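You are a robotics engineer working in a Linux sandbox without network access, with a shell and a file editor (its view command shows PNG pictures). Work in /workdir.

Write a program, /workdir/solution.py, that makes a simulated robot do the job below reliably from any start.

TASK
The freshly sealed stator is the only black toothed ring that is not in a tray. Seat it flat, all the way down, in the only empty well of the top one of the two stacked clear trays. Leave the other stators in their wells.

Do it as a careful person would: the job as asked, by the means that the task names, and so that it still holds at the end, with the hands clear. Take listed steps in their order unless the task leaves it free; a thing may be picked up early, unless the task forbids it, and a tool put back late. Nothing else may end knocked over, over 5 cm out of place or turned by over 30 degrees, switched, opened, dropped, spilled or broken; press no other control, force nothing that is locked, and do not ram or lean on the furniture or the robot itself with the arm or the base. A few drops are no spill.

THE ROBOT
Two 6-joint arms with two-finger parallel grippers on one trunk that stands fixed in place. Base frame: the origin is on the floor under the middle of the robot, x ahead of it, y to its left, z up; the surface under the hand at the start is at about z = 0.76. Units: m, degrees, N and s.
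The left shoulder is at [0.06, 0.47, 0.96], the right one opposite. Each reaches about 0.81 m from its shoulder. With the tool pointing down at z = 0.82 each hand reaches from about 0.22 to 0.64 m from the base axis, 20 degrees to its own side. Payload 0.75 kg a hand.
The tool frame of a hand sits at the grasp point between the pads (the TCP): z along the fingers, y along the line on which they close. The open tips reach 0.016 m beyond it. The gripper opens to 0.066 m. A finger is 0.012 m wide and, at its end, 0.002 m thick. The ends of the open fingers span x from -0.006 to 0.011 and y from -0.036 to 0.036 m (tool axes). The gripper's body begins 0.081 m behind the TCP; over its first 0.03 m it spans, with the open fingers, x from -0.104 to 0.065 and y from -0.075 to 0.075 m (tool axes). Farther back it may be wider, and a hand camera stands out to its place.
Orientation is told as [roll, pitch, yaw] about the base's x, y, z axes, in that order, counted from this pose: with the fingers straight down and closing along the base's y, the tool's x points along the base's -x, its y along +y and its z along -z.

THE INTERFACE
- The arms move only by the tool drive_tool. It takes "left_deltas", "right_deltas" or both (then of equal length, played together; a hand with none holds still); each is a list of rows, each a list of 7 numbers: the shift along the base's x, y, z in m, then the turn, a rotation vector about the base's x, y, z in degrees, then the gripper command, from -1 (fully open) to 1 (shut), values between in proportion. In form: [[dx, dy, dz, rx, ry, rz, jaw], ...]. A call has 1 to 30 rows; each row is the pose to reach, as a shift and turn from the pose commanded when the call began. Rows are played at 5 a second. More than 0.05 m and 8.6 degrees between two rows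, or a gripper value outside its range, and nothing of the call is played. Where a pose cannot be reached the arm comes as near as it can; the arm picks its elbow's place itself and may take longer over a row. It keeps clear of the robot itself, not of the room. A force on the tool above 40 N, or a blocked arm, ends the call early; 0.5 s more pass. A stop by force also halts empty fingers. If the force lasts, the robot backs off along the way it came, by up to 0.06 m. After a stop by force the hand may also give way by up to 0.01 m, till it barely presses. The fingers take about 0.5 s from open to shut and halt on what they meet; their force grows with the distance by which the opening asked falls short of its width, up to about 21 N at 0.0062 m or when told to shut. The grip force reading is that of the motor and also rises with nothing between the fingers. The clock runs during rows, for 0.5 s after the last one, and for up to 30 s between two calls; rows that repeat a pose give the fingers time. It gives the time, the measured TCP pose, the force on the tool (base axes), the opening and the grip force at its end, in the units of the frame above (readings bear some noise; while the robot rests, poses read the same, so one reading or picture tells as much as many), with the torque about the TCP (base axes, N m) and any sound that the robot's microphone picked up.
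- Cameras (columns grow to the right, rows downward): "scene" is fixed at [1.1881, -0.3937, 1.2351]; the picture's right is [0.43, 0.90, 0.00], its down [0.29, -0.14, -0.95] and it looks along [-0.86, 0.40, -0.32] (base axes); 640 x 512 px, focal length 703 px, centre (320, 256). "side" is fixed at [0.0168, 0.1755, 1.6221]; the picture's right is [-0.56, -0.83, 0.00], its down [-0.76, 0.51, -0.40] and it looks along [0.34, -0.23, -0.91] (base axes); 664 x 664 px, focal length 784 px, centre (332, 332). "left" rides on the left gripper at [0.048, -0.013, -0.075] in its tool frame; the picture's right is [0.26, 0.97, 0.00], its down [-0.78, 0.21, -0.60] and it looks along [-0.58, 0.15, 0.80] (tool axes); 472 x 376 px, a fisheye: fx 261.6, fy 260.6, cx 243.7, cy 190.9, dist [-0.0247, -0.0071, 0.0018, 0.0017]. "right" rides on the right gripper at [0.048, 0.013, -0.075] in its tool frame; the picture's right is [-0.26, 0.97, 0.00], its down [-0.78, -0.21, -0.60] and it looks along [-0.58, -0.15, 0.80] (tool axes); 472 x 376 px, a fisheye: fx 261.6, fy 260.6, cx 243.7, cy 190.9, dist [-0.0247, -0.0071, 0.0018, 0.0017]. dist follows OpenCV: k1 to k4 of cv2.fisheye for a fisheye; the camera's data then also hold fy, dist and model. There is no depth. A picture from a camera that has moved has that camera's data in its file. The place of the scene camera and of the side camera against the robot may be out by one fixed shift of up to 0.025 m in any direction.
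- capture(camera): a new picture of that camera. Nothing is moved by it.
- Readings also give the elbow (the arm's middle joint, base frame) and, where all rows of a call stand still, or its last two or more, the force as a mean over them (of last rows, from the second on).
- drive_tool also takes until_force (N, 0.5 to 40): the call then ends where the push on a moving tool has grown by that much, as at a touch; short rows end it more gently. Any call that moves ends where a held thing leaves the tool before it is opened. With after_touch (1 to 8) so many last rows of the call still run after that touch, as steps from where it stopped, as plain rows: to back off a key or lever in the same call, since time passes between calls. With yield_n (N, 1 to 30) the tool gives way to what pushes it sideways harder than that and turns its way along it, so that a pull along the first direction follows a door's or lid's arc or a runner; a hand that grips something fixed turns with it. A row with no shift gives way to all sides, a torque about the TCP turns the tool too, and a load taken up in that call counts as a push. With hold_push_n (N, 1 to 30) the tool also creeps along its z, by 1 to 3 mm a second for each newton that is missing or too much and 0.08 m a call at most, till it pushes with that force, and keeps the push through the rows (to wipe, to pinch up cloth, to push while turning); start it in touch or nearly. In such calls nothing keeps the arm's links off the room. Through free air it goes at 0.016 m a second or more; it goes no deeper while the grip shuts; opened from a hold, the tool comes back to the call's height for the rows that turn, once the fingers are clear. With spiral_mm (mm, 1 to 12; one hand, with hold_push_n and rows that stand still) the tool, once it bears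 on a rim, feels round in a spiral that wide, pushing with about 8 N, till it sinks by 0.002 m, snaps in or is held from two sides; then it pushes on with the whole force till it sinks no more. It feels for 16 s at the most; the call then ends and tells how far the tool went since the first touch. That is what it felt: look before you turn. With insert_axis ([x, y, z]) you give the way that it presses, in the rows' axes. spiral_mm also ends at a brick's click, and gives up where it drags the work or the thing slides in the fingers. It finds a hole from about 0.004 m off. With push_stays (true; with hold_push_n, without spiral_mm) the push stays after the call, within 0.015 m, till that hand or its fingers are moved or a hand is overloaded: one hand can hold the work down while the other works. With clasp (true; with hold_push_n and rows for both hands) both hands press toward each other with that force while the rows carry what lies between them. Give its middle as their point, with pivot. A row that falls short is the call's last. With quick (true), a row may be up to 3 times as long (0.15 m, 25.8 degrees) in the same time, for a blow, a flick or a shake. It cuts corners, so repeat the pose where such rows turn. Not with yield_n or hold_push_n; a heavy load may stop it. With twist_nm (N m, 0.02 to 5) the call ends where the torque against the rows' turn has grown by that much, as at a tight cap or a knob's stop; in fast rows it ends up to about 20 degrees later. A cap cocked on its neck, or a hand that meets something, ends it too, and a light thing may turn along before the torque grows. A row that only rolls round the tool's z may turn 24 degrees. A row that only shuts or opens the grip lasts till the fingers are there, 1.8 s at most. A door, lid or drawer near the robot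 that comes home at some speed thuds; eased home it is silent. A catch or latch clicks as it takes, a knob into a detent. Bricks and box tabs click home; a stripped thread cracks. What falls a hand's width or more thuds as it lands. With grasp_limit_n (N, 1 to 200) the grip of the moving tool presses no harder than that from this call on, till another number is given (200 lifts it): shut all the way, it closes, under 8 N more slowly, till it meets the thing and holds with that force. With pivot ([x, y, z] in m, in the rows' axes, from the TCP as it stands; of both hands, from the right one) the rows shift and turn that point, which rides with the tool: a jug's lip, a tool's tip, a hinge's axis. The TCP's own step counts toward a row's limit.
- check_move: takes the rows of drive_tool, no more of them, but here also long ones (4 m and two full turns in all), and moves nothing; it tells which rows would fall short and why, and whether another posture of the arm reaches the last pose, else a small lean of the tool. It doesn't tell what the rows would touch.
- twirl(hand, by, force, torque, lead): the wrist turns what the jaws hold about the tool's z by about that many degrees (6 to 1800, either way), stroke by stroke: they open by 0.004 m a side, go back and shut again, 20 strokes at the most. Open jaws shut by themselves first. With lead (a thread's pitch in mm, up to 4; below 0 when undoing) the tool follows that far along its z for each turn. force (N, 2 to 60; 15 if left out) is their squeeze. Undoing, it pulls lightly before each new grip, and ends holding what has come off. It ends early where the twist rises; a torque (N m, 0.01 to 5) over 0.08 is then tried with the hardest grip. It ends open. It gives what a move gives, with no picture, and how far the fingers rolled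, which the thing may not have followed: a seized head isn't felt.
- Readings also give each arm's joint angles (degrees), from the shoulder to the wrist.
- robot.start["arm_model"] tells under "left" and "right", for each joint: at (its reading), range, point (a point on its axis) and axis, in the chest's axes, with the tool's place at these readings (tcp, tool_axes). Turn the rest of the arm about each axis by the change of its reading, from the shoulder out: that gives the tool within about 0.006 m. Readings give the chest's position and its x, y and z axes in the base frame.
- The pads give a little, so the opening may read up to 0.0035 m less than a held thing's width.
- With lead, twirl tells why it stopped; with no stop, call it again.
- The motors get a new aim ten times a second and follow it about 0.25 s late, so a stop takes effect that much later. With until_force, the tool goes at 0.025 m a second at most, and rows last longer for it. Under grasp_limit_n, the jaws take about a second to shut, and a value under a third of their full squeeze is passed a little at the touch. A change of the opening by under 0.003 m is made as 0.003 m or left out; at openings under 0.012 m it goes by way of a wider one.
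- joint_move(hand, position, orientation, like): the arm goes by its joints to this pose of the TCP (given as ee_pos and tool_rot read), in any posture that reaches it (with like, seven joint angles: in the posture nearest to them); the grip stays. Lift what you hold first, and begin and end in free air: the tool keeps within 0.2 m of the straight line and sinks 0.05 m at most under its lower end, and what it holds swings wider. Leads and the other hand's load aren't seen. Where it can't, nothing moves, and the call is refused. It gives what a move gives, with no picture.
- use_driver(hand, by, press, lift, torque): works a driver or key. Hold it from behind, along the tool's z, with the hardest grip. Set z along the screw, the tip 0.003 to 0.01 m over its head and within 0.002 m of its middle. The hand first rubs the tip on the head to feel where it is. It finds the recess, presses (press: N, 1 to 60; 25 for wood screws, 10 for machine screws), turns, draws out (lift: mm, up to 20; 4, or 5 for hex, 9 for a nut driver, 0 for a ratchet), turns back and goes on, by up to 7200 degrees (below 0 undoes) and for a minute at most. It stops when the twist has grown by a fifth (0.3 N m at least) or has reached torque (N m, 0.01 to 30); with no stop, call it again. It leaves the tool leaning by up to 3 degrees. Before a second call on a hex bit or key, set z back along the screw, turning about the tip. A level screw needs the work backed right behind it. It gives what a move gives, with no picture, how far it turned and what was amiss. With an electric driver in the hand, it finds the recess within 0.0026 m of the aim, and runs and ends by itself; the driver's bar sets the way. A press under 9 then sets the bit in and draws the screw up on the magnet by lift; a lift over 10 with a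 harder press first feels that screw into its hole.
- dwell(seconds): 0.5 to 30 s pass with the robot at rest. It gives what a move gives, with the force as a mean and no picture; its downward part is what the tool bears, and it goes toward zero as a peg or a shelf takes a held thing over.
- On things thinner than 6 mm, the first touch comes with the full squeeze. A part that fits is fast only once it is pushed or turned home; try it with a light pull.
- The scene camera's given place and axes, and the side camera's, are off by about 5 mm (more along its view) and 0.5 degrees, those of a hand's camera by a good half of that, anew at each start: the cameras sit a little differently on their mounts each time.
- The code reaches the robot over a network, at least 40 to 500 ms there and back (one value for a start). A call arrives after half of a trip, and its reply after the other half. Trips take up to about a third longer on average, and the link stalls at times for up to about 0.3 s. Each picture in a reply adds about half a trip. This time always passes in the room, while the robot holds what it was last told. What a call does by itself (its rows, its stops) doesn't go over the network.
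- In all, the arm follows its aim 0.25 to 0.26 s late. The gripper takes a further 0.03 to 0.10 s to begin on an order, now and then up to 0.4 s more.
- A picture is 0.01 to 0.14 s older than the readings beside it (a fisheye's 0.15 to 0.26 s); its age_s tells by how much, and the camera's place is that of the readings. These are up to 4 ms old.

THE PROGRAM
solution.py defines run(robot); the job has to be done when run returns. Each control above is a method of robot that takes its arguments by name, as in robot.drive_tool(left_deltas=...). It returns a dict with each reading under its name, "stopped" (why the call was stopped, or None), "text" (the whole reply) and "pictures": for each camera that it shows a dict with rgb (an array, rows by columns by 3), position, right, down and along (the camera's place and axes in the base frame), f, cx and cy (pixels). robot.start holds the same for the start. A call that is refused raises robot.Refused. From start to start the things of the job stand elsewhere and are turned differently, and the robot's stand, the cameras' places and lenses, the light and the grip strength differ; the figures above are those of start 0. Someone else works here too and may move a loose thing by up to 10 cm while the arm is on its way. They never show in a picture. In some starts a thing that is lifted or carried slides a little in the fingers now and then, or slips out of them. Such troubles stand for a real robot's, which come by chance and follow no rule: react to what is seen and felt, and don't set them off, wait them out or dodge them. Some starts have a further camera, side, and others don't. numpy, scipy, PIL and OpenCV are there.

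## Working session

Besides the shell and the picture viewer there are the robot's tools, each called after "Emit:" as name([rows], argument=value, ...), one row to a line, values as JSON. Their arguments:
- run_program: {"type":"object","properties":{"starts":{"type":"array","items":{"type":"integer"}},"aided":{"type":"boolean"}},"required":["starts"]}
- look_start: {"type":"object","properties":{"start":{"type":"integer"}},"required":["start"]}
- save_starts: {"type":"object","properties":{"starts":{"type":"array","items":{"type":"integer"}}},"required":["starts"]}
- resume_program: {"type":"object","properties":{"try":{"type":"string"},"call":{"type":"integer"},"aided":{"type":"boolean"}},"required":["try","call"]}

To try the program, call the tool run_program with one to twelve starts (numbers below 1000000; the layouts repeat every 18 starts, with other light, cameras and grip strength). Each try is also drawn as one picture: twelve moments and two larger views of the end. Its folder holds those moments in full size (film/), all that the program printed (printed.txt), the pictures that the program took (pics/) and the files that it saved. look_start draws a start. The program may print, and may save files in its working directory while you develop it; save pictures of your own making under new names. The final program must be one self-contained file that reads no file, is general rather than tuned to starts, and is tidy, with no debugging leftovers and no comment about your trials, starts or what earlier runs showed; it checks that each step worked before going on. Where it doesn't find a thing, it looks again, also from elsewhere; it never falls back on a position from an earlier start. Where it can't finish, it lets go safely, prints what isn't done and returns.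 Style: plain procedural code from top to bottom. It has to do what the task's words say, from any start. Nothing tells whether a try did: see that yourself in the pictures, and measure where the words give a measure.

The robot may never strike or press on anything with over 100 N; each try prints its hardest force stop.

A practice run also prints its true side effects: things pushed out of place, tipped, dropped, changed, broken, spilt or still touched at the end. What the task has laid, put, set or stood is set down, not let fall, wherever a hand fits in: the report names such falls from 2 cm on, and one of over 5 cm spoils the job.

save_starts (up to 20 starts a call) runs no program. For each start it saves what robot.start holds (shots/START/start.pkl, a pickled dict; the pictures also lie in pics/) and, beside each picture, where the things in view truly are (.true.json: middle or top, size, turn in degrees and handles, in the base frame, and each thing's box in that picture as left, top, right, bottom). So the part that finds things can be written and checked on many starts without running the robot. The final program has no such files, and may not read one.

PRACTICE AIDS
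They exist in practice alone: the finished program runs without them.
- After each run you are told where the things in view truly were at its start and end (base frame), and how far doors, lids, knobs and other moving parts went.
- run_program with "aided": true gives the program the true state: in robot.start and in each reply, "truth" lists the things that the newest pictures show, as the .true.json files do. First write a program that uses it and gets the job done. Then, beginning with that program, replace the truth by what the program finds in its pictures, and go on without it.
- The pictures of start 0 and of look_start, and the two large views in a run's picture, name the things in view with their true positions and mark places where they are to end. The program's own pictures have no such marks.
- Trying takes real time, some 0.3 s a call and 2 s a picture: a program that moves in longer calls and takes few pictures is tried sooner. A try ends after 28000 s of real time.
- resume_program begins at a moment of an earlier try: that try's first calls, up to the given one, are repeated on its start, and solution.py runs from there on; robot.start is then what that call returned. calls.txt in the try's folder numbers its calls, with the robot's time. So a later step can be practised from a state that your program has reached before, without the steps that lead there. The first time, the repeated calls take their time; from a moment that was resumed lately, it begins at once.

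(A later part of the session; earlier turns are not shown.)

```bash
cd /workdir; ls; ls runs | tail -20; wc -l main.py; cat main.py | sed -n 1,330p
```

```text
D.pkl
D2.pkl
a1.py
a10.py
a11.py
a12.py
a13.py
a14.py
a15.py
a16.py
a17.py
a18.py
a19.py
a2.py
a20.py
a21.py
a22.py
a23.py
a24.py
a25.py
a26.py
a27.py
a28.py
a29.py
a3.py
a4.py
a5.py
a6.py
a7.py
a8.py
a9.py
camoff.pkl
dev.py
exp1.py
exp2.py
exp3.py
exp4.py
exp5.py
exp6.py
exp7.py
far.py
lib.py
main.py
model.py
montage.py
motion.py
motion_dev.py
pics
plan.py
pv.py
runs
shots
solution.py
start0
t1.py
t10.py
t11.py
t12.py
t13.py
t14.py
t2.py
t3.py
t4.py
t5.py
t6.py
t7.py
t8.py
t9.py
tmp
trace.py
vision.py
025_start142
025_start143
025_start144
025_start145
025_start146
025_start147
026_start141
027_start148
027_start149
028_start149
029_start148
029_start150
029_start151
029_start152
030_start153
030_start157
030_start158
031_start158
031_start159
031_start163
1042 main.py
"""Seats the loose stator in the empty well of the upper tray.

Stators are found by fitting a drawn model to the pictures. The clear tray is read from the grid that
its stators form. The loose stator is pinched by its wall, one finger in the bore and one on a pole
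shoe, and lowered into the well until it bears. If only the far hand reaches it, that hand first sets
it down within reach of the other. If it has fallen on its edge, it is tipped flat; if on its sealed
face, it is turned over by passing it from hand to hand. Lengths are in m unless a comment says mm.
"""
from itertools import chain, permutations, product

import cv2
import numpy as np
from numpy.linalg import norm
from scipy.ndimage import map_coordinates, maximum_filter
from scipy.spatial.transform import Rotation

UP = np.array([0.0, 0.0, 1.0])
DOWNWARD = np.diag([-1.0, 1.0, -1.0])  # tool axes with the fingers straight down
SIDE = {"left": 1, "right": -1}
OTHER = {"left": "right", "right": "left"}

BENCH = 0.76
LOW = BENCH + 0.015  # top of a small thing that lies on the bench
RADIUS, HALF_HEIGHT = 0.0385, 0.013  # of a stator
HUB_TOP = 0.0085  # above a stator's middle
WALL = 0.025  # from a stator's axis to the middle of its wall
TRAY_RIM = 0.07  # from the outer wells to the tray's edge
TRAY_TOP = 0.021  # above the middle of a seated stator
PATCH = 112  # side of the square in which a stator is fitted, mm
DARK = 0.85  # most that a stator's ring reaches of the grey level round it
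MATCH, FAINT_MATCH = 0.48, 0.33  # least correlation that counts as a stator, and as one before a dark gripper
GLINT = 0.0045  # more than the plain underside shows

OPEN, READY = 0.066, 0.044  # finger gaps
EASY_REACH, FULL_REACH = 0.548, 0.585  # shoulder to wrist; a straighter arm reads its friction as force
PLAY = np.radians([0.2, 1.1, 0.5, 0.2, 0.3, 0.25])  # how far friction lets each joint trail its command
REST = (0.27, 0.30, 1.0)  # places of the left hand; those of the right are mirrored
LOOKOUTS = [(0.32, 0.14, 1.04), (0.26, 0.04, 1.0), (0.40, 0.14, 1.0), (0.38, 0.28, 1.06), (0.23, 0.24, 1.06)]
MEETING = (0.43, 0.0, 0.98)  # where one hand passes the stator to the other
WAY_IN = (0.33, 0.2, 0.98)  # turning level from here keeps the wrist off its dead point

# One finger in tool axes, y counted from its pad.
TIP = np.array([[-1.6, 0, 16.5], [8.1, 0, 16.5], [8.1, 2, 16.5]]) / 1000
TIP_EDGES = [(TIP[0] + [-0.0126, 0.0035, -0.035], TIP[0]), (TIP[0], TIP[1]),
             (TIP[2], TIP[2] + [0.0069, 0.0157, -0.035])]
FINGER = np.vstack([TIP, np.array([[-28, 7, -57], [-28, 40, -57], [19, 5, -40], [19, 27, -40]]) / 1000])
KNUCKLE = np.array([[23, 5, -42], [23, 27, -42], [27, 6, -52], [27, 27, -52], [18, 6, -75],
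                    [18, 31, -75], [-28, 7, -57], [-28, 7, -75]]) / 1000
BODY = np.array(list(product((-0.104, 0.065), (-0.075, 0.0, 0.075), [-0.081])))


def turn(vector):
    return Rotation.from_rotvec(vector).as_matrix()


def angle_between(axes, other):
    return np.degrees(Rotation.from_matrix(axes @ other.T).magnitude())


def alignment(start, end):
    """The shortest turn that takes one unit vector to another."""
    axis = np.cross(start, end)
    return turn(axis * np.arctan2(norm(axis), start @ end) / (norm(axis) + 1e-12))


def blur(image, sigma):
    return cv2.GaussianBlur(image, (0, 0), sigma)


# ---------------------------------------------------------------- pictures

def make_view(picture):
    """A picture with its camera's axes, its grey levels and the mask of its usable pixels."""
    grey = np.sqrt(np.asarray(picture["rgb"], np.float32).mean(2))
    rows, columns = np.indices(grey.shape)
    clear = np.hypot(columns - picture["cx"], rows - picture["cy"]) < (picture["f"] if "dist" in picture else np.inf)
    axes = np.array([picture["right"], picture["down"], picture["along"]], float).T
    return dict(picture, position=np.array(picture["position"], float), axes=axes, grey=grey, clear=np.float32(clear))


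def pixels(view, points):
    q = (np.asarray(points) - view["position"]) @ view["axes"]
    if "dist" in view:
        radius = np.hypot(q[..., 0], q[..., 1]) + 1e-9
        angle = np.arctan2(radius, q[..., 2])
        scale = angle * np.polyval([*view["dist"][::-1], 1.0], angle ** 2) / radius
    else:
        scale = 1 / np.maximum(q[..., 2], 1e-3)
    return np.stack([view["f"] * scale * q[..., 0] + view["cx"],
                     view.get("fy", view["f"]) * scale * q[..., 1] + view["cy"]], -1)


def sample(view, points):
    uv = np.float32(pixels(view, points))
    return cv2.remap(view["grey"], uv, None, cv2.INTER_LINEAR), cv2.remap(view["clear"], uv, None, cv2.INTER_NEAREST)


def level_grid(height):
    """Points 2 mm apart at this height over the whole bench."""
    x, y = np.mgrid[0.08:0.85:0.002, -0.62:0.62:0.002]
    return np.dstack([x, y, np.full(x.shape, height)])


def hide(view, corners):
    """Masks out the convex solid with these corners."""
    mix = np.linspace(0, 1, 8)[:, None, None, None]
    points = (corners[:, None] * mix + corners[None] * (1 - mix)).reshape(-1, 3)
    outline = cv2.convexHull(np.int32(np.round(pixels(view, points))))
    cv2.fillConvexPoly(view["clear"], outline, 0)
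    cv2.polylines(view["clear"], [outline], True, 0, 6)


def fit_mount(view, gap):
    """How far a hand camera sits from its given place, from the finger tips in a view in tool axes.

    Also gives the share of the tips' outline that was found.
    """
    grey = blur(np.log(view["grey"] ** 2 + 15), 1.0)
    along = np.linspace(0.12, 0.88, 14)[:, None]
    edges = [((np.array(edge) + [0, gap / 2, 0]) * [1, side, 1], side) for side in (-1, 1) for edge in TIP_EDGES]
    points = np.vstack([a + (b - a) * along for (a, b), _ in edges])
    ahead = np.vstack([a + (b - a) * (along + 0.01) for (a, b), _ in edges])
    sides = np.repeat([side for _, side in edges], len(along))[:, None]
    shift = np.zeros(3)
    for reach in (16, 12, 8, 5, 3, 2):
        uv = pixels(view, points - shift)
        way = pixels(view, ahead - shift) - uv
        out = sides * way[:, ::-1] * [1, -1] / norm(way, axis=1)[:, None]
        steps = np.arange(-reach, reach + 0.05, 0.1)
        line = uv[:, None] + steps[:, None] * out[:, None]
        outer, inner = (map_coordinates(grey, (line + s * out[:, None]).T[::-1], order=1).T for s in (1, -1))
        miss, trust = steps[(outer - inner).argmax(1)], np.clip((outer - inner).max(1) / 0.4 - 0.4, 0, 1)
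        slope = np.stack([((pixels(view, points - shift - d) - uv) * out).sum(1) for d in np.eye(3) * 0.001], 1)
        step = np.zeros(3)
        for _ in range(10):
            weight = trust / np.hypot(1, (miss - slope @ step) / (0.3 * reach))
            step = np.linalg.lstsq(np.vstack([slope * weight[:, None], np.eye(3) * 0.2]),
                                   np.r_[miss * weight, -shift * 200], rcond=None)[0]
        shift = shift + step * 0.001
    return shift, np.mean((np.abs(miss) < 1) & (trust > 0.3))


# ---------------------------------------------------------------- stators in a picture

def stator_slices():
    """The stator as level slices of shade and cover, at 1 mm a pixel. Its wound pole lies along x."""
    y, x = np.indices((257, 257), np.float32) / 2 - 64
    r, angle = np.hypot(x, y), np.arctan2(y, x)
    folded = (angle + np.pi / 8) % (np.pi / 4) - np.pi / 8
    u, v = r * np.cos(folded), np.abs(r * np.sin(folded))
    wound = np.abs(angle) < np.pi / 8
    ear_u, ear_v = np.abs(r * np.cos(angle + 3 * np.pi / 8)), np.abs(r * np.sin(angle + 3 * np.pi / 8))
    ear = np.hypot(ear_u - 19.3, ear_v)
    plate = (r < 17.5) | (ear < 4.0) | ((0.73 * ear_u + 0.68 * ear_v < 17.5) & (ear_u > 9.6) & (ear_u < 19.2))
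    hub, core = (u < 25) & (r > 13.5), ~wound & (v < 4.9) & (u > 24) & (r < 36.5)
    shoe = ~wound & (r > 35.5) & (r < 38.5) & (v < 9.9)
    slices = [(0.0, np.dstack([12 + 1.7 * (r < 27) - 5.4 / (1 + np.exp((r - 36.5) / 3)), 1 + 0 * r]))]
    for z in (0.5, 3, 5.5, 8, 10.5, 13, 15.5, 18, 20, 21.5, 24, 26):
        shade = np.zeros_like(r)
        shade[wound & (u > 24) & (u < 38.3) & (np.hypot(v, z - 13) < 12.3)] = 6.1
        if 5 < z < 21:
            shade[hub | core] = 4.3
            shade[hub & (r < 16.4)] = 6.0
        if z == 21.5:
            shade[hub | core] = 6.5
            shade[hub & plate] = 10.6
            shade[ear < 2.2] = 2.6
        shade[shoe] = 6.4 if z == 26 else 4.3
        shade[shoe & (r > 37.2) & (2 < z < 22)] = 9.5
        slices.append((z, np.dstack([shade, shade > 0])))
    return [(z / 1000 - HALF_HEIGHT, blur(np.float32(layer), 0.9)[::2, ::2].copy()) for z, layer in slices]


SLICES = stator_slices()


def cut_patch(view, place):
    """The picture round a place as a plain lens aimed at it would show it, at 1 mm a pixel."""
    distance = norm(place - view["position"])
    sight = (place - view["position"]) / distance
    across = np.cross(view["axes"][:, 1], sight)
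    across /= norm(across)
    frame = np.array([across, np.cross(sight, across), sight])
    lens = np.array([[distance * 1000, 0, PATCH / 2], [0, distance * 1000, PATCH / 2], [0, 0, 1]]) @ frame
    down, right = np.indices((PATCH, PATCH)) - PATCH / 2
    grey, clear = sample(view, place + np.dstack([right, down]) @ frame[:2] / 1000)
    disc = np.hypot(down, right) < 48
    return dict(grey=grey, clear=clear * disc, cover=clear[disc].mean(), frame=frame, lens=lens,
                eye=view["position"], distance=distance, softness=1100 * distance / view["f"])


def draw_stator(patch, place, axes):
    image = 0
    for height, layer in SLICES:
        origin = place - patch["eye"] + axes @ [-0.064, -0.064, height]
        warp = patch["lens"] @ np.column_stack([axes[:, 0] / 1000, axes[:, 1] / 1000, origin])
        seen = cv2.warpPerspective(layer, warp, (PATCH, PATCH), borderMode=cv2.BORDER_REPLICATE)
        image = image * (1 - seen[..., 1]) + seen[..., 0]
    return blur(image, patch["softness"])


def detail(image, clear, sigma):
    """The band of detail that is compared, free of grain and of slow changes in light."""
    fine, broad = (blur(np.float32(image * clear), s) / (blur(clear, s) + 1e-6) for s in (sigma, 3 + 2 * sigma))
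    return (fine - broad) * clear


def spins(axes, degrees):
    return [axes @ turn(UP * angle) for angle in np.radians(degrees)]


def search_stator(view, place, choices, reach):
    """The best place and axes among these axes and the shifts across the view (up to reach, mm)."""
    patch = cut_patch(view, place)
    seen, clear = np.pad(detail(patch["grey"], patch["clear"], 1.5), reach), np.pad(patch["clear"], reach)
    trials = []
    for axes in choices:
        drawn = detail(draw_stator(patch, place, axes), np.ones_like(patch["clear"]), 1.5)
        match = cv2.matchTemplate(seen, drawn, cv2.TM_CCORR)
        match /= np.sqrt(np.abs(cv2.matchTemplate(clear, drawn ** 2, cv2.TM_CCORR)) + 1)
        _, score, _, at = cv2.minMaxLoc(match)
        trials.append((score, place + np.subtract(at, reach) @ patch["frame"][:2] / 1000, axes))
    return max(trials, key=lambda trial: trial[0])[1:]


def refine_stator(view, place, axes, sigma, tilt):
    """Robust least squares on a stator's place and spin, and on its tilt if asked."""
    patch = cut_patch(view, place)
    if patch["cover"] < 0.3:
        return dict(place=place, axes=axes, score=0.0, cover=patch["cover"])
    used = patch["clear"] > 0
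    units = np.zeros((6, 6))
    units[:3, :3] = patch["frame"] * [[0.0005], [0.0005], [0.01 * patch["distance"]]]
    units[3:, 3:] = 0.02 * axes.T[::-1]
    units = units[:6 if tilt else 4]

    def model(change):
        drawn = draw_stator(patch, place + change[:3], turn(change[3:]) @ axes)
        return detail(drawn, patch["clear"], sigma)[used]

    change = np.zeros(6)
    seen, drawn = detail(patch["grey"], patch["clear"], sigma)[used], model(change)
    slopes = np.stack([model(unit) - drawn for unit in units], 1)
    for _ in range(4):
        weight, basis = np.ones(len(seen)), np.column_stack([slopes, drawn])
        for _ in range(2):
            step = np.linalg.lstsq(basis * weight[:, None], seen * weight, rcond=None)[0]
            weight = 1 / np.hypot(1, (seen - basis @ step) / (0.7 * seen.std() + 1e-6))
        change = change + np.clip(step[:-1] / max(step[-1], 0.2), -3, 3) @ units
        drawn = model(change)
    score = seen @ drawn / (norm(seen) * norm(drawn) + 1e-6)
    return dict(place=place + change[:3], axes=turn(change[3:]) @ axes, score=score, cover=patch["cover"])


def track_stator(view, place, axes, tilt=True, least=MATCH):
    """The stator that is near this place and these axes, or None."""
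    place, axes = search_stator(view, place, spins(axes, range(-20, 21, 10)), 12)
    fit = dict(place=place, axes=axes)
    for sigma in (2.2, 1.4, 0.8):
        fit = refine_stator(view, fit["place"], fit["axes"], sigma, tilt)
    return fit if fit["score"] > least else None


def fit_stator(view, place, normal=UP, tilt=False):
    """The stator of unknown spin that is near this place and faces about this way, or None."""
    choices = spins(alignment(UP, normal), range(0, 180, 15))
    rough = refine_stator(view, *search_stator(view, place, choices, 12), 2.5, tilt)
    if rough["score"] < 0.35:
        return None
    return track_stator(view, *search_stator(view, rough["place"], spins(rough["axes"], range(0, 360, 15)), 4), tilt)


def best_of(fits):
    return max(filter(None, fits), key=lambda fit: fit["score"], default=None)


def glint(view, stator):
    """How strongly bright specks stand out round the hub plate in a close view. Only the sealed face has them."""
    u, v = np.meshgrid(np.linspace(0.016, 0.026, 21), np.linspace(-0.008, 0.008, 33))
    specks = [0.0]
    for axes in spins(stator["axes"], range(0, 360, 45)):
        grey, clear = sample(view, stator["place"] + np.dstack([u, v, 0 * u + HUB_TOP]) @ axes.T)
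        dv, du = np.gradient(blur(np.log(grey + 0.5), 1.0))
        (dvv, duv), duu = np.gradient(dv), np.gradient(du, axis=1)
        peak = np.maximum(-(duu + dvv) / 2 - np.hypot((duu - dvv) / 2, duv), 0)
        specks.extend(peak[(np.abs(u - 0.021) < 0.002) & (np.abs(v) < 0.005) & (clear > 0)])
    return np.sqrt(np.mean(np.square(specks)))


def ring_spots(view, height):
    """Places at this height where a bright hub plate lies within a dark ring, the likeliest first."""
    grid = level_grid(height + HUB_TOP)
    grey, clear = sample(view, grid)
    sight = grid - view["position"]
    clear = clear * (-sight[..., 2] > 0.25 * norm(sight, axis=2))
    r = np.hypot(*(np.indices((49, 49)) - 24)) * 2
    shape = np.interp(r, [12, 13.5, 16.5, 20, 35, 43], [0, 1, 1, -0.6, -0.6, 0.2])
    window = ((r > 12) & (r < 46)) * (16 / np.maximum(r, 16)) ** 2

    def total(image, kernel):
        weights = np.float32(kernel * window / window.sum())
        return cv2.filter2D(np.float32(image * clear), -1, weights, borderType=cv2.BORDER_CONSTANT)

    share = np.maximum(total(1, 1), 1e-3)
    mean_grey, mean_shape = total(grey, 1) / share, total(1, shape) / share
    spread = (total(grey ** 2, 1) / share - mean_grey ** 2 + 0.15) * (total(1, shape ** 2) / share - mean_shape ** 2)
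    match = (total(grey, shape) / share - mean_grey * mean_shape) / np.sqrt(np.maximum(spread, 1e-6)) * (share > 0.45)
    ring, around = (r > 20) & (r < 35), r > 41
    dark = total(grey, ring) * total(1, around) < DARK * total(grey, around) * total(1, ring)
    peaks = (match == maximum_filter(match, 25)) & (match > 0.28) & dark
    return grid[peaks][np.argsort(-match[peaks])[:40]] - UP * HUB_TOP


def find_stators(view):
    """Places of the stators that lie flat at about the trays' height."""
    found = []
    for place in ring_spots(view, BENCH + 0.035):
        fit = fit_stator(view, place)
        if fit and all(norm(fit["place"] - known) > 0.02 for known in found):
            found.append(fit["place"])
    return np.array(found)


# ---------------------------------------------------------------- arms

def tool_pose(rig, hand):
    """The TCP and the tool's axes, freed of the lean that the readings don't show."""
    axes = Rotation.from_euler("xyz", rig["now"][hand + "_tool_rot"], degrees=True).as_matrix() @ DOWNWARD
    return np.array(rig["now"][hand + "_ee_pos"], float), rig[hand]["lean"] @ axes
```

```bash
cd /workdir; sed -n 330,700p main.py
```

```text
def pose_error(rig, hand, position, axes):
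    here, present = tool_pose(rig, hand)
    return np.r_[position - here, Rotation.from_matrix(axes @ present.T).as_rotvec()]


def finger_gap(rig, hand):
    return rig["now"][hand + "_finger_gap"]


def stretch(rig, hand, position, axes):
    """How far the wrist is from the shoulder with the tool in this pose."""
    model = rig[hand]["model"]
    shoulder = np.add(rig["now"]["chest position"], model["point"][1])
    return norm(position - axes[:, 2] * norm(np.subtract(model["tcp"], model["point"][5])) - shoulder)


def wrist_allows(hand, axes):
    """Keeps the tool within a half turn that the wrist can always cross."""
    return angle_between(axes, turn(-UP * SIDE[hand] * np.radians(40)) @ DOWNWARD) < 88


def jacobian(model, joints):
    spin, offset, lines = np.eye(3), np.zeros(3), []
    for index, angle in zip((0, 1, 3, 4, 5, 6), joints):
        axis, point = np.array(model["axis"][index]), np.array(model["point"][index])
        lines.append((spin @ axis, spin @ point + offset))
        local = turn(axis * (angle - np.radians(model["at"][index])))
        spin, offset = spin @ local, offset + spin @ (point - local @ point)
    tcp = spin @ model["tcp"] + offset
    return np.array([np.r_[np.cross(axis, tcp - point), axis] for axis, point in lines]).T


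def play_rows(rig, hand, rows):
    """Plays shifts and turns (radians) of the commanded pose. Tells whether they ran to their end."""
    deltas = [[*row[:3], *np.degrees(row[3:]), 1 - 2 * rig[hand]["gap"] / OPEN] for row in rows]
    rig["now"].update(rig["robot"].drive_tool(**{hand + "_deltas": deltas}))
    if rig["now"]["stopped"]:
        rig[hand]["lead"] = 0 * PLAY
    return not rig["now"]["stopped"]


def drive(rig, hand, position, axes, pace=0.025):
    """One straight move, each joint's command led by its play. Tells whether it ran to its end."""
    arm = rig[hand]
    way = pose_error(rig, hand, position, axes)
    count = int(np.ceil(max(norm(way[:3]) / pace, norm(way[3:]) / 0.1, 1)))
    joints = np.radians(np.delete(rig["now"][hand + "_joint angles"], 2))
    lead, rows = arm["lead"], []
    for number in range(1, min(count, 28) + 2):
        rates = jacobian(arm["model"], joints)
        step = np.linalg.pinv(rates, rcond=0.01) @ way / count
        joints = joints + step * (number <= count)
        lead = np.clip(lead + np.clip(10 * step, -PLAY, PLAY), -PLAY, PLAY)
        rows.append(way * min(number / count, 1) + rates @ (lead - arm["lead"]))
    arm["lead"] = lead
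    return play_rows(rig, hand, rows)


def move(rig, hand, position, axes, within=0.004, pace=0.025):
    """Drives until the readings are this near the pose. Gives up if a move is stopped or far short."""
    for _ in range(3):
        if not drive(rig, hand, position, axes, pace):
            return False
        error = pose_error(rig, hand, position, axes)
        if norm(error[:3]) < within and norm(error[3:]) < 0.02 + 4 * within:
            break
    return norm(error[:3]) < within + 0.005


def travel(rig, hand, position, axes=DOWNWARD, within=0.015):
    """Takes the empty hand through free air, straight up first if it is low."""
    here, present = tool_pose(rig, hand)
    if here[2] < BENCH + 0.11:
        move(rig, hand, np.r_[here[:2], BENCH + 0.125], present, 0.012, 0.015)
    if norm(pose_error(rig, hand, position, axes) * [1, 1, 1, 0.2, 0.2, 0.2]) < within:
        return True
    return move(rig, hand, position, axes, within) or move(rig, hand, position, axes, within)


def own_side(hand, place):
    return np.multiply(place, [1, SIDE[hand], 1])


def set_gap(rig, hand, gap):
    if gap != rig[hand]["gap"]:
        rig[hand]["gap"] = gap
        play_rows(rig, hand, np.zeros((4, 6)))


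def hand_view(rig, hand, picture):
    """A hand camera's view from where the camera truly sits, with the fingers masked out."""
    arm, gap = rig[hand], finger_gap(rig, hand)
    view = dict(make_view(picture), position=arm["given_eye"], axes=arm["sight"])
    if gap > OPEN - 0.001 and arm["mount_seen"] < 0.9:
        shift, seen = fit_mount(view, gap)
        if seen > arm["mount_seen"]:
            arm.update(eye=arm["given_eye"] + shift, mount_seen=seen)
    view["position"] = arm["eye"]
    for side, part in product((-1, 1), (FINGER, KNUCKLE)):
        hide(view, (part + [0, gap / 2, 0]) * [1, side, 1])
    axes = np.array([picture["right"], picture["down"], picture["along"]]).T @ arm["sight"].T
    position = picture["position"] - axes @ arm["given_eye"]
    axes = arm["lean"] @ axes
    return dict(view, position=position + axes @ arm["eye"], axes=axes @ arm["sight"], tcp=position)


def look(rig, camera):
    picture = rig["robot"].capture(camera=camera)["pictures"][camera]
    return hand_view(rig, camera, picture) if camera in SIDE else make_view(picture)


def make_rig(robot):
    """The newest readings, and what is known of each arm and its camera."""
    rig = dict(robot=robot, now=dict(robot.start), failed_at=[], hold_lost=False)
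    for hand in SIDE:
        rig[hand] = dict(model=robot.start["arm_model"][hand], lead=0 * PLAY, gap=OPEN, lean=np.eye(3), mount_seen=0.3)
        picture = robot.start["pictures"][hand]
        position, axes = tool_pose(rig, hand)
        view = make_view(picture)
        eye = (view["position"] - position) @ axes
        rig[hand].update(given_eye=eye, eye=eye, sight=axes.T @ view["axes"])
        hand_view(rig, hand, picture)
    return rig


# ---------------------------------------------------------------- the tray

def fit_grid(places):
    """The level, square-cornered grid on which most of the places lie: origin, steps and taken cells."""
    best = None
    for origin, first, second in permutations(places, 3):
        steps = np.array([first - origin, second - origin])
        sizes = norm(steps, axis=1)
        if sizes.min() < 0.085 or sizes.max() > 0.14 or np.cross(*steps)[2] < 0.985 * sizes.prod():
            continue
        for _ in range(2):
            cells = np.round((places - origin) @ np.linalg.pinv(steps))
            misses = norm(origin + cells @ steps - places, axis=1)
            near = misses < 0.013
            grid = np.linalg.lstsq(np.c_[np.ones(near.sum()), cells[near]], places[near], rcond=None)[0]
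            origin, steps = grid[0], grid[1:]
        merit = near.sum() - 50 * misses[near].mean()
        if near.sum() >= 5 and (best is None or merit > best[0]):
            best = (merit, origin, steps, cells[near])
    return best and best[1:]


def looks_empty(view, place, dark):
    """Whether the well at this place is in view and much brighter than a stator."""
    grey, clear = sample(view, ring_of(place))
    return clear.mean() > 0.7 and np.percentile(grey[clear > 0], 20) > 1.25 * dark


def ring_of(place):
    """Points on the dark top of a stator that lies flat at this place."""
    r, angle = np.meshgrid(np.linspace(0.022, 0.034, 4), np.radians(np.arange(0, 360, 5)))
    return place + np.dstack([r * np.cos(angle), r * np.sin(angle), np.full(r.shape, HUB_TOP)])


def read_tray(view):
    """The tray from the stators in a view, if their grid has just one empty cell; else None."""
    grid = fit_grid(find_stators(view))
    if grid is None:
        return None
    origin, steps, taken = grid
    dark = np.median([np.median(sample(view, ring_of(origin + cell @ steps))[0]) for cell in taken])
    cells = np.array(list(product(*(np.arange(low, high + 1) for low, high in zip(taken.min(0), taken.max(0))))))
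    empty = [cell for cell in cells
             if norm(taken - cell, axis=1).min() > 0 and looks_empty(view, origin + cell @ steps, dark)]
    if len(empty) != 1:
        return None
    normal = np.cross(*steps) / norm(np.cross(*steps))
    return dict(well=origin + empty[0] @ steps, steps=steps, normal=normal, cells=cells - empty[0])


def level(rig, hand, view, tray):
    """Turns the hand's frame about its TCP so that the tray is level, and the view with it."""
    fix = alignment(tray["normal"], UP)
    rig[hand]["lean"] = fix @ rig[hand]["lean"]
    tray.update(well=view["tcp"] + fix @ (tray["well"] - view["tcp"]), steps=tray["steps"] @ fix.T, normal=UP)
    view.update(position=view["tcp"] + fix @ (view["position"] - view["tcp"]), axes=fix @ view["axes"])


def beyond_wells(tray, points):
    """How far the points lie outside the rectangle of the wells' middles."""
    index = (points - tray["well"])[..., :2] @ np.linalg.inv(tray["steps"][:, :2])
    over = np.maximum(tray["cells"].min(0) - index, index - tray["cells"].max(0))
    return (over * norm(tray["steps"], axis=1)).max(-1)


def neighbours(tray):
    """Places of the other stators in the tray, the nearest to the well first."""
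    offsets = tray["cells"] @ tray["steps"]
    return tray["well"] + offsets[np.argsort(norm(offsets, axis=1))[1:]]


def sweep(rig, hands):
    """Takes the hands to one lookout after another and yields each time a hand stands at one."""
    for place, hand in product(LOOKOUTS, hands):
        travel(rig, OTHER[hand], own_side(OTHER[hand], REST))
        travel(rig, hand, own_side(hand, place))
        yield hand


def find_tray(rig):
    """The tray and the hand that is to serve it, or None."""
    for hand in chain(["right"], sweep(rig, ("right", "left"))):
        view = look(rig, hand)
        tray = read_tray(view)
        if tray:
            level(rig, hand, view, tray)
            return dict(tray, hand="left" if tray["well"][1] > 0 else "right")
    return None


def follow_tray(view, tray):
    """Corrects the tray's pose by the well's neighbours in a close view. Tells how many were seen."""
    rows, misses = [np.diag([1 / 0.01] * 3 + [1 / 0.025] * 3)], [np.zeros(6)]
    for place in neighbours(tray)[:7]:
        fit = fit_stator(view, place, tray["normal"])
        if fit and norm(fit["place"] - place) < 0.03:
            patch = cut_patch(view, place)
            doubt = np.array([[0.002], [0.002], [0.02 * patch["distance"]]]) / fit["cover"] ** 2
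            rows.append(patch["frame"] / doubt @ np.c_[np.eye(3), np.cross(np.eye(3), place - view["tcp"]).T])
            misses.append(patch["frame"] / doubt @ (fit["place"] - place))
    change = np.linalg.lstsq(np.vstack(rows), np.concatenate(misses), rcond=None)[0]
    spin = turn(change[3:])
    tray.update(well=view["tcp"] + spin @ (tray["well"] - view["tcp"]) + change[:3],
                steps=tray["steps"] @ spin.T, normal=spin @ tray["normal"])
    return len(rows) - 1


# ---------------------------------------------------------------- the sealed stator

def is_sealed(rig, view, tray, stator):
    """Whether a fit is surely a stator, and none of those that the trays hold."""
    if stator is None or stator["score"] < 0.9 - 0.4 * stator["cover"]:
        return False
    place, margin = stator["place"], 0.02 if "tcp" in view else 0.04
    if beyond_wells(tray, place) > margin + 0.04:
        near = min(stretch(rig, hand, place, DOWNWARD) for hand in SIDE) < 0.75
        return near and abs(place[2] - BENCH - 0.03) < margin + 0.04
    sight = (place - view["position"]) / norm(place - view["position"])
    in_line = norm(np.cross(neighbours(tray) - place, sight), axis=1).min() < margin + 0.02
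    height = place[2] - tray["well"][2]
    return stator["cover"] > 0.65 and (margin if in_line else -0.015) < height < 0.07


def is_seated(tray, stator):
    offset = stator["place"] - tray["well"]
    flat = stator["axes"][:, 2] @ tray["normal"] > np.cos(np.radians(7))
    return flat and norm(offset[:2]) < 0.013 and -0.01 < offset @ tray["normal"] < 0.004


def sealed_in(rig, view, tray):
    """The sealed stator as this view shows it, on the bench or anywhere on the tray; or None."""
    beside = [spot for spot in ring_spots(view, BENCH + HALF_HEIGHT) if beyond_wells(tray, spot) > 0.04]
    above = [spot for spot in ring_spots(view, tray["well"][2] + TRAY_TOP) if beyond_wells(tray, spot) < 0.12]
    fits = [fit_stator(view, spot, tilt=True) for spot in beside + above]
    return best_of(fit for fit in fits if is_sealed(rig, view, tray, fit))


def overlook(rig, tray):
    """Looks down on the well and reads the tray anew. Gives the view."""
    hand = tray["hand"]
    travel(rig, OTHER[hand], own_side(OTHER[hand], REST))
    travel(rig, hand, tray["well"] + own_side(hand, (-0.07, 0.02, 0.22)))
    view = look(rig, hand)
    anew = read_tray(view)
    if anew and len(anew["cells"]) >= len(tray["cells"]):
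        tray.update(anew)
    else:
        follow_tray(view, tray)
    level(rig, hand, view, tray)
    return view


def find_sealed(rig, tray):
    """The sealed stator from over the tray, else from any camera, else from the lookouts; or None."""
    stator = sealed_in(rig, overlook(rig, tray), tray)
    cameras = [camera for camera in rig["robot"].start["pictures"] if camera != tray["hand"]]
    cameras.sort(key=lambda camera: camera not in SIDE)
    for camera in [] if stator else chain(cameras, sweep(rig, (OTHER[tray["hand"]], tray["hand"]))):
        stator = sealed_in(rig, look(rig, camera), tray)
        if stator:
            break
    return stator


# ---------------------------------------------------------------- picking up

def grip_pose(stator, grip, height=0.0):
    """The tool's pose for a grip that is given in the stator's axes, this far above it."""
    return stator["place"] + stator["axes"] @ (grip["position"] + UP * height), stator["axes"] @ grip["axes"]


def tray_clearance(tray, position, axes):
    """How far the ready fingers and the gripper's body stay from the tray, beside it or above it."""
    share = np.linspace(0, 1, 8)[:, None, None]
    finger = (FINGER[1] * (1 - share) + FINGER[3:] * share).reshape(-1, 3) + [0, READY / 2, 0]
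    points = position + np.vstack([finger, finger * [1, -1, 1], BODY]) @ axes.T
    return np.maximum(beyond_wells(tray, points) - TRAY_RIM, points[:, 2] - tray["well"][2] - TRAY_TOP).min()


def pinches(leans):
    """The grips on the bare poles in the stator's axes, leaning about the pads by these degrees."""
    for pole, finger, lean in product(range(1, 8), (-1, 1), leans):
        out = turn(UP * pole * np.pi / 4)[:, 0]
        axes = turn(out * np.radians(lean)) @ np.column_stack([np.cross(UP, out * finger), out * finger, -UP])
        yield dict(position=out * WALL + UP * 0.002 - axes @ [0.003, 0, 0.0095], axes=axes, finger=finger, lean=lean)


def plan_grip(rig, hand, tray, stator, reach):
    """The easiest pinch within this reach, away from those that have just failed, or None. A lean gains reach."""
    on_tray = beyond_wells(tray, stator["place"]) < TRAY_RIM
    grips = []
    for grip in pinches(range(-20, 21, 5)):
        position, axes = grip_pose(stator, grip)
        needed = stretch(rig, hand, position + UP * 0.08, axes)
        room = tray_clearance(tray, position, axes)
        if needed < reach and (on_tray or room > 0.002) and wrist_allows(hand, axes):
            cost = abs(grip["lean"]) / 10 + (max(needed - 0.52, 0) / 0.02) ** 2 + max(0.02 - room, 0) / 0.005
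            cost += 1.5 * (grip["finger"] != SIDE[hand]) + angle_between(axes, tool_pose(rig, hand)[1]) / 90
            cost += sum(max(0.04 - norm((position - spot)[:2]), 0) / 0.01 for spot in rig["failed_at"])
            grips.append((cost, grip))
    return min(grips, key=lambda entry: entry[0])[1] if grips else None


def passing_spot(rig, tray):
    """A spot on the bench along the tray's side toward the far hand, as near both shoulders as can be."""
    wells, far = tray["well"] + tray["cells"] @ tray["steps"], own_side(OTHER[tray["hand"]], REST)
    outward = max((sign * step / norm(step) for step in tray["steps"] for sign in (-1, 1)),
                  key=lambda way: far @ way - (wells @ way).max())
    spots = [np.r_[spot[:2], BENCH + HALF_HEIGHT] for spot in wells + outward * (TRAY_RIM + 0.075)
             if beyond_wells(tray, spot) > TRAY_RIM]
    return min(spots, key=lambda spot: max(stretch(rig, hand, spot, DOWNWARD) for hand in SIDE))


def choose_hand(rig, tray, stator):
    """The hand that serves the tray if it reaches the stator with ease or has been passed it, else the other."""
    near, far = tray["hand"], OTHER[tray["hand"]]
    first_reach = FULL_REACH if norm((stator["place"] - passing_spot(rig, tray))[:2]) < 0.025 else EASY_REACH
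    for hand, reach in ((near, first_reach), (far, EASY_REACH), (near, FULL_REACH), (far, FULL_REACH)):
        if plan_grip(rig, hand, tray, stator, reach):
            return hand, reach
    return None, None


def held_stator(rig, hand, held):
    """Looks at the stator in the fingers and notes how it lies in tool axes. Gives the view, or None if it is gone."""
    if not 0.018 < finger_gap(rig, hand) < 0.034:
        print(f"The {hand} hand has no hold on the stator.")
        rig["hold_lost"] = True
        return None
    view = look(rig, hand)
    position, axes = tool_pose(rig, hand)
    fit = track_stator(view, position + axes @ held["place"], axes @ held["axes"])
    if fit:
        held.update(place=(fit["place"] - position) @ axes, axes=axes.T @ fit["axes"])
    rim = [[0.042 * np.cos(a), 0.042 * np.sin(a), z] for a in np.radians(range(0, 360, 20)) for z in (-0.013, 0.013)]
    hide(view, position + (held["place"] + rim @ held["axes"].T) @ axes.T)
    held["outlook"] = dict(view, position=rig[hand]["eye"], axes=rig[hand]["sight"])
    return view


def pinch(rig, hand, stator, grip, least=MATCH):
    """Closes in along the stator's axis, looking at it on the way, and grips. Gives its pose in tool axes, or None."""
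    set_gap(rig, hand, READY)
    for height in (0.055, 0.028, 0.028, 0.028):
```

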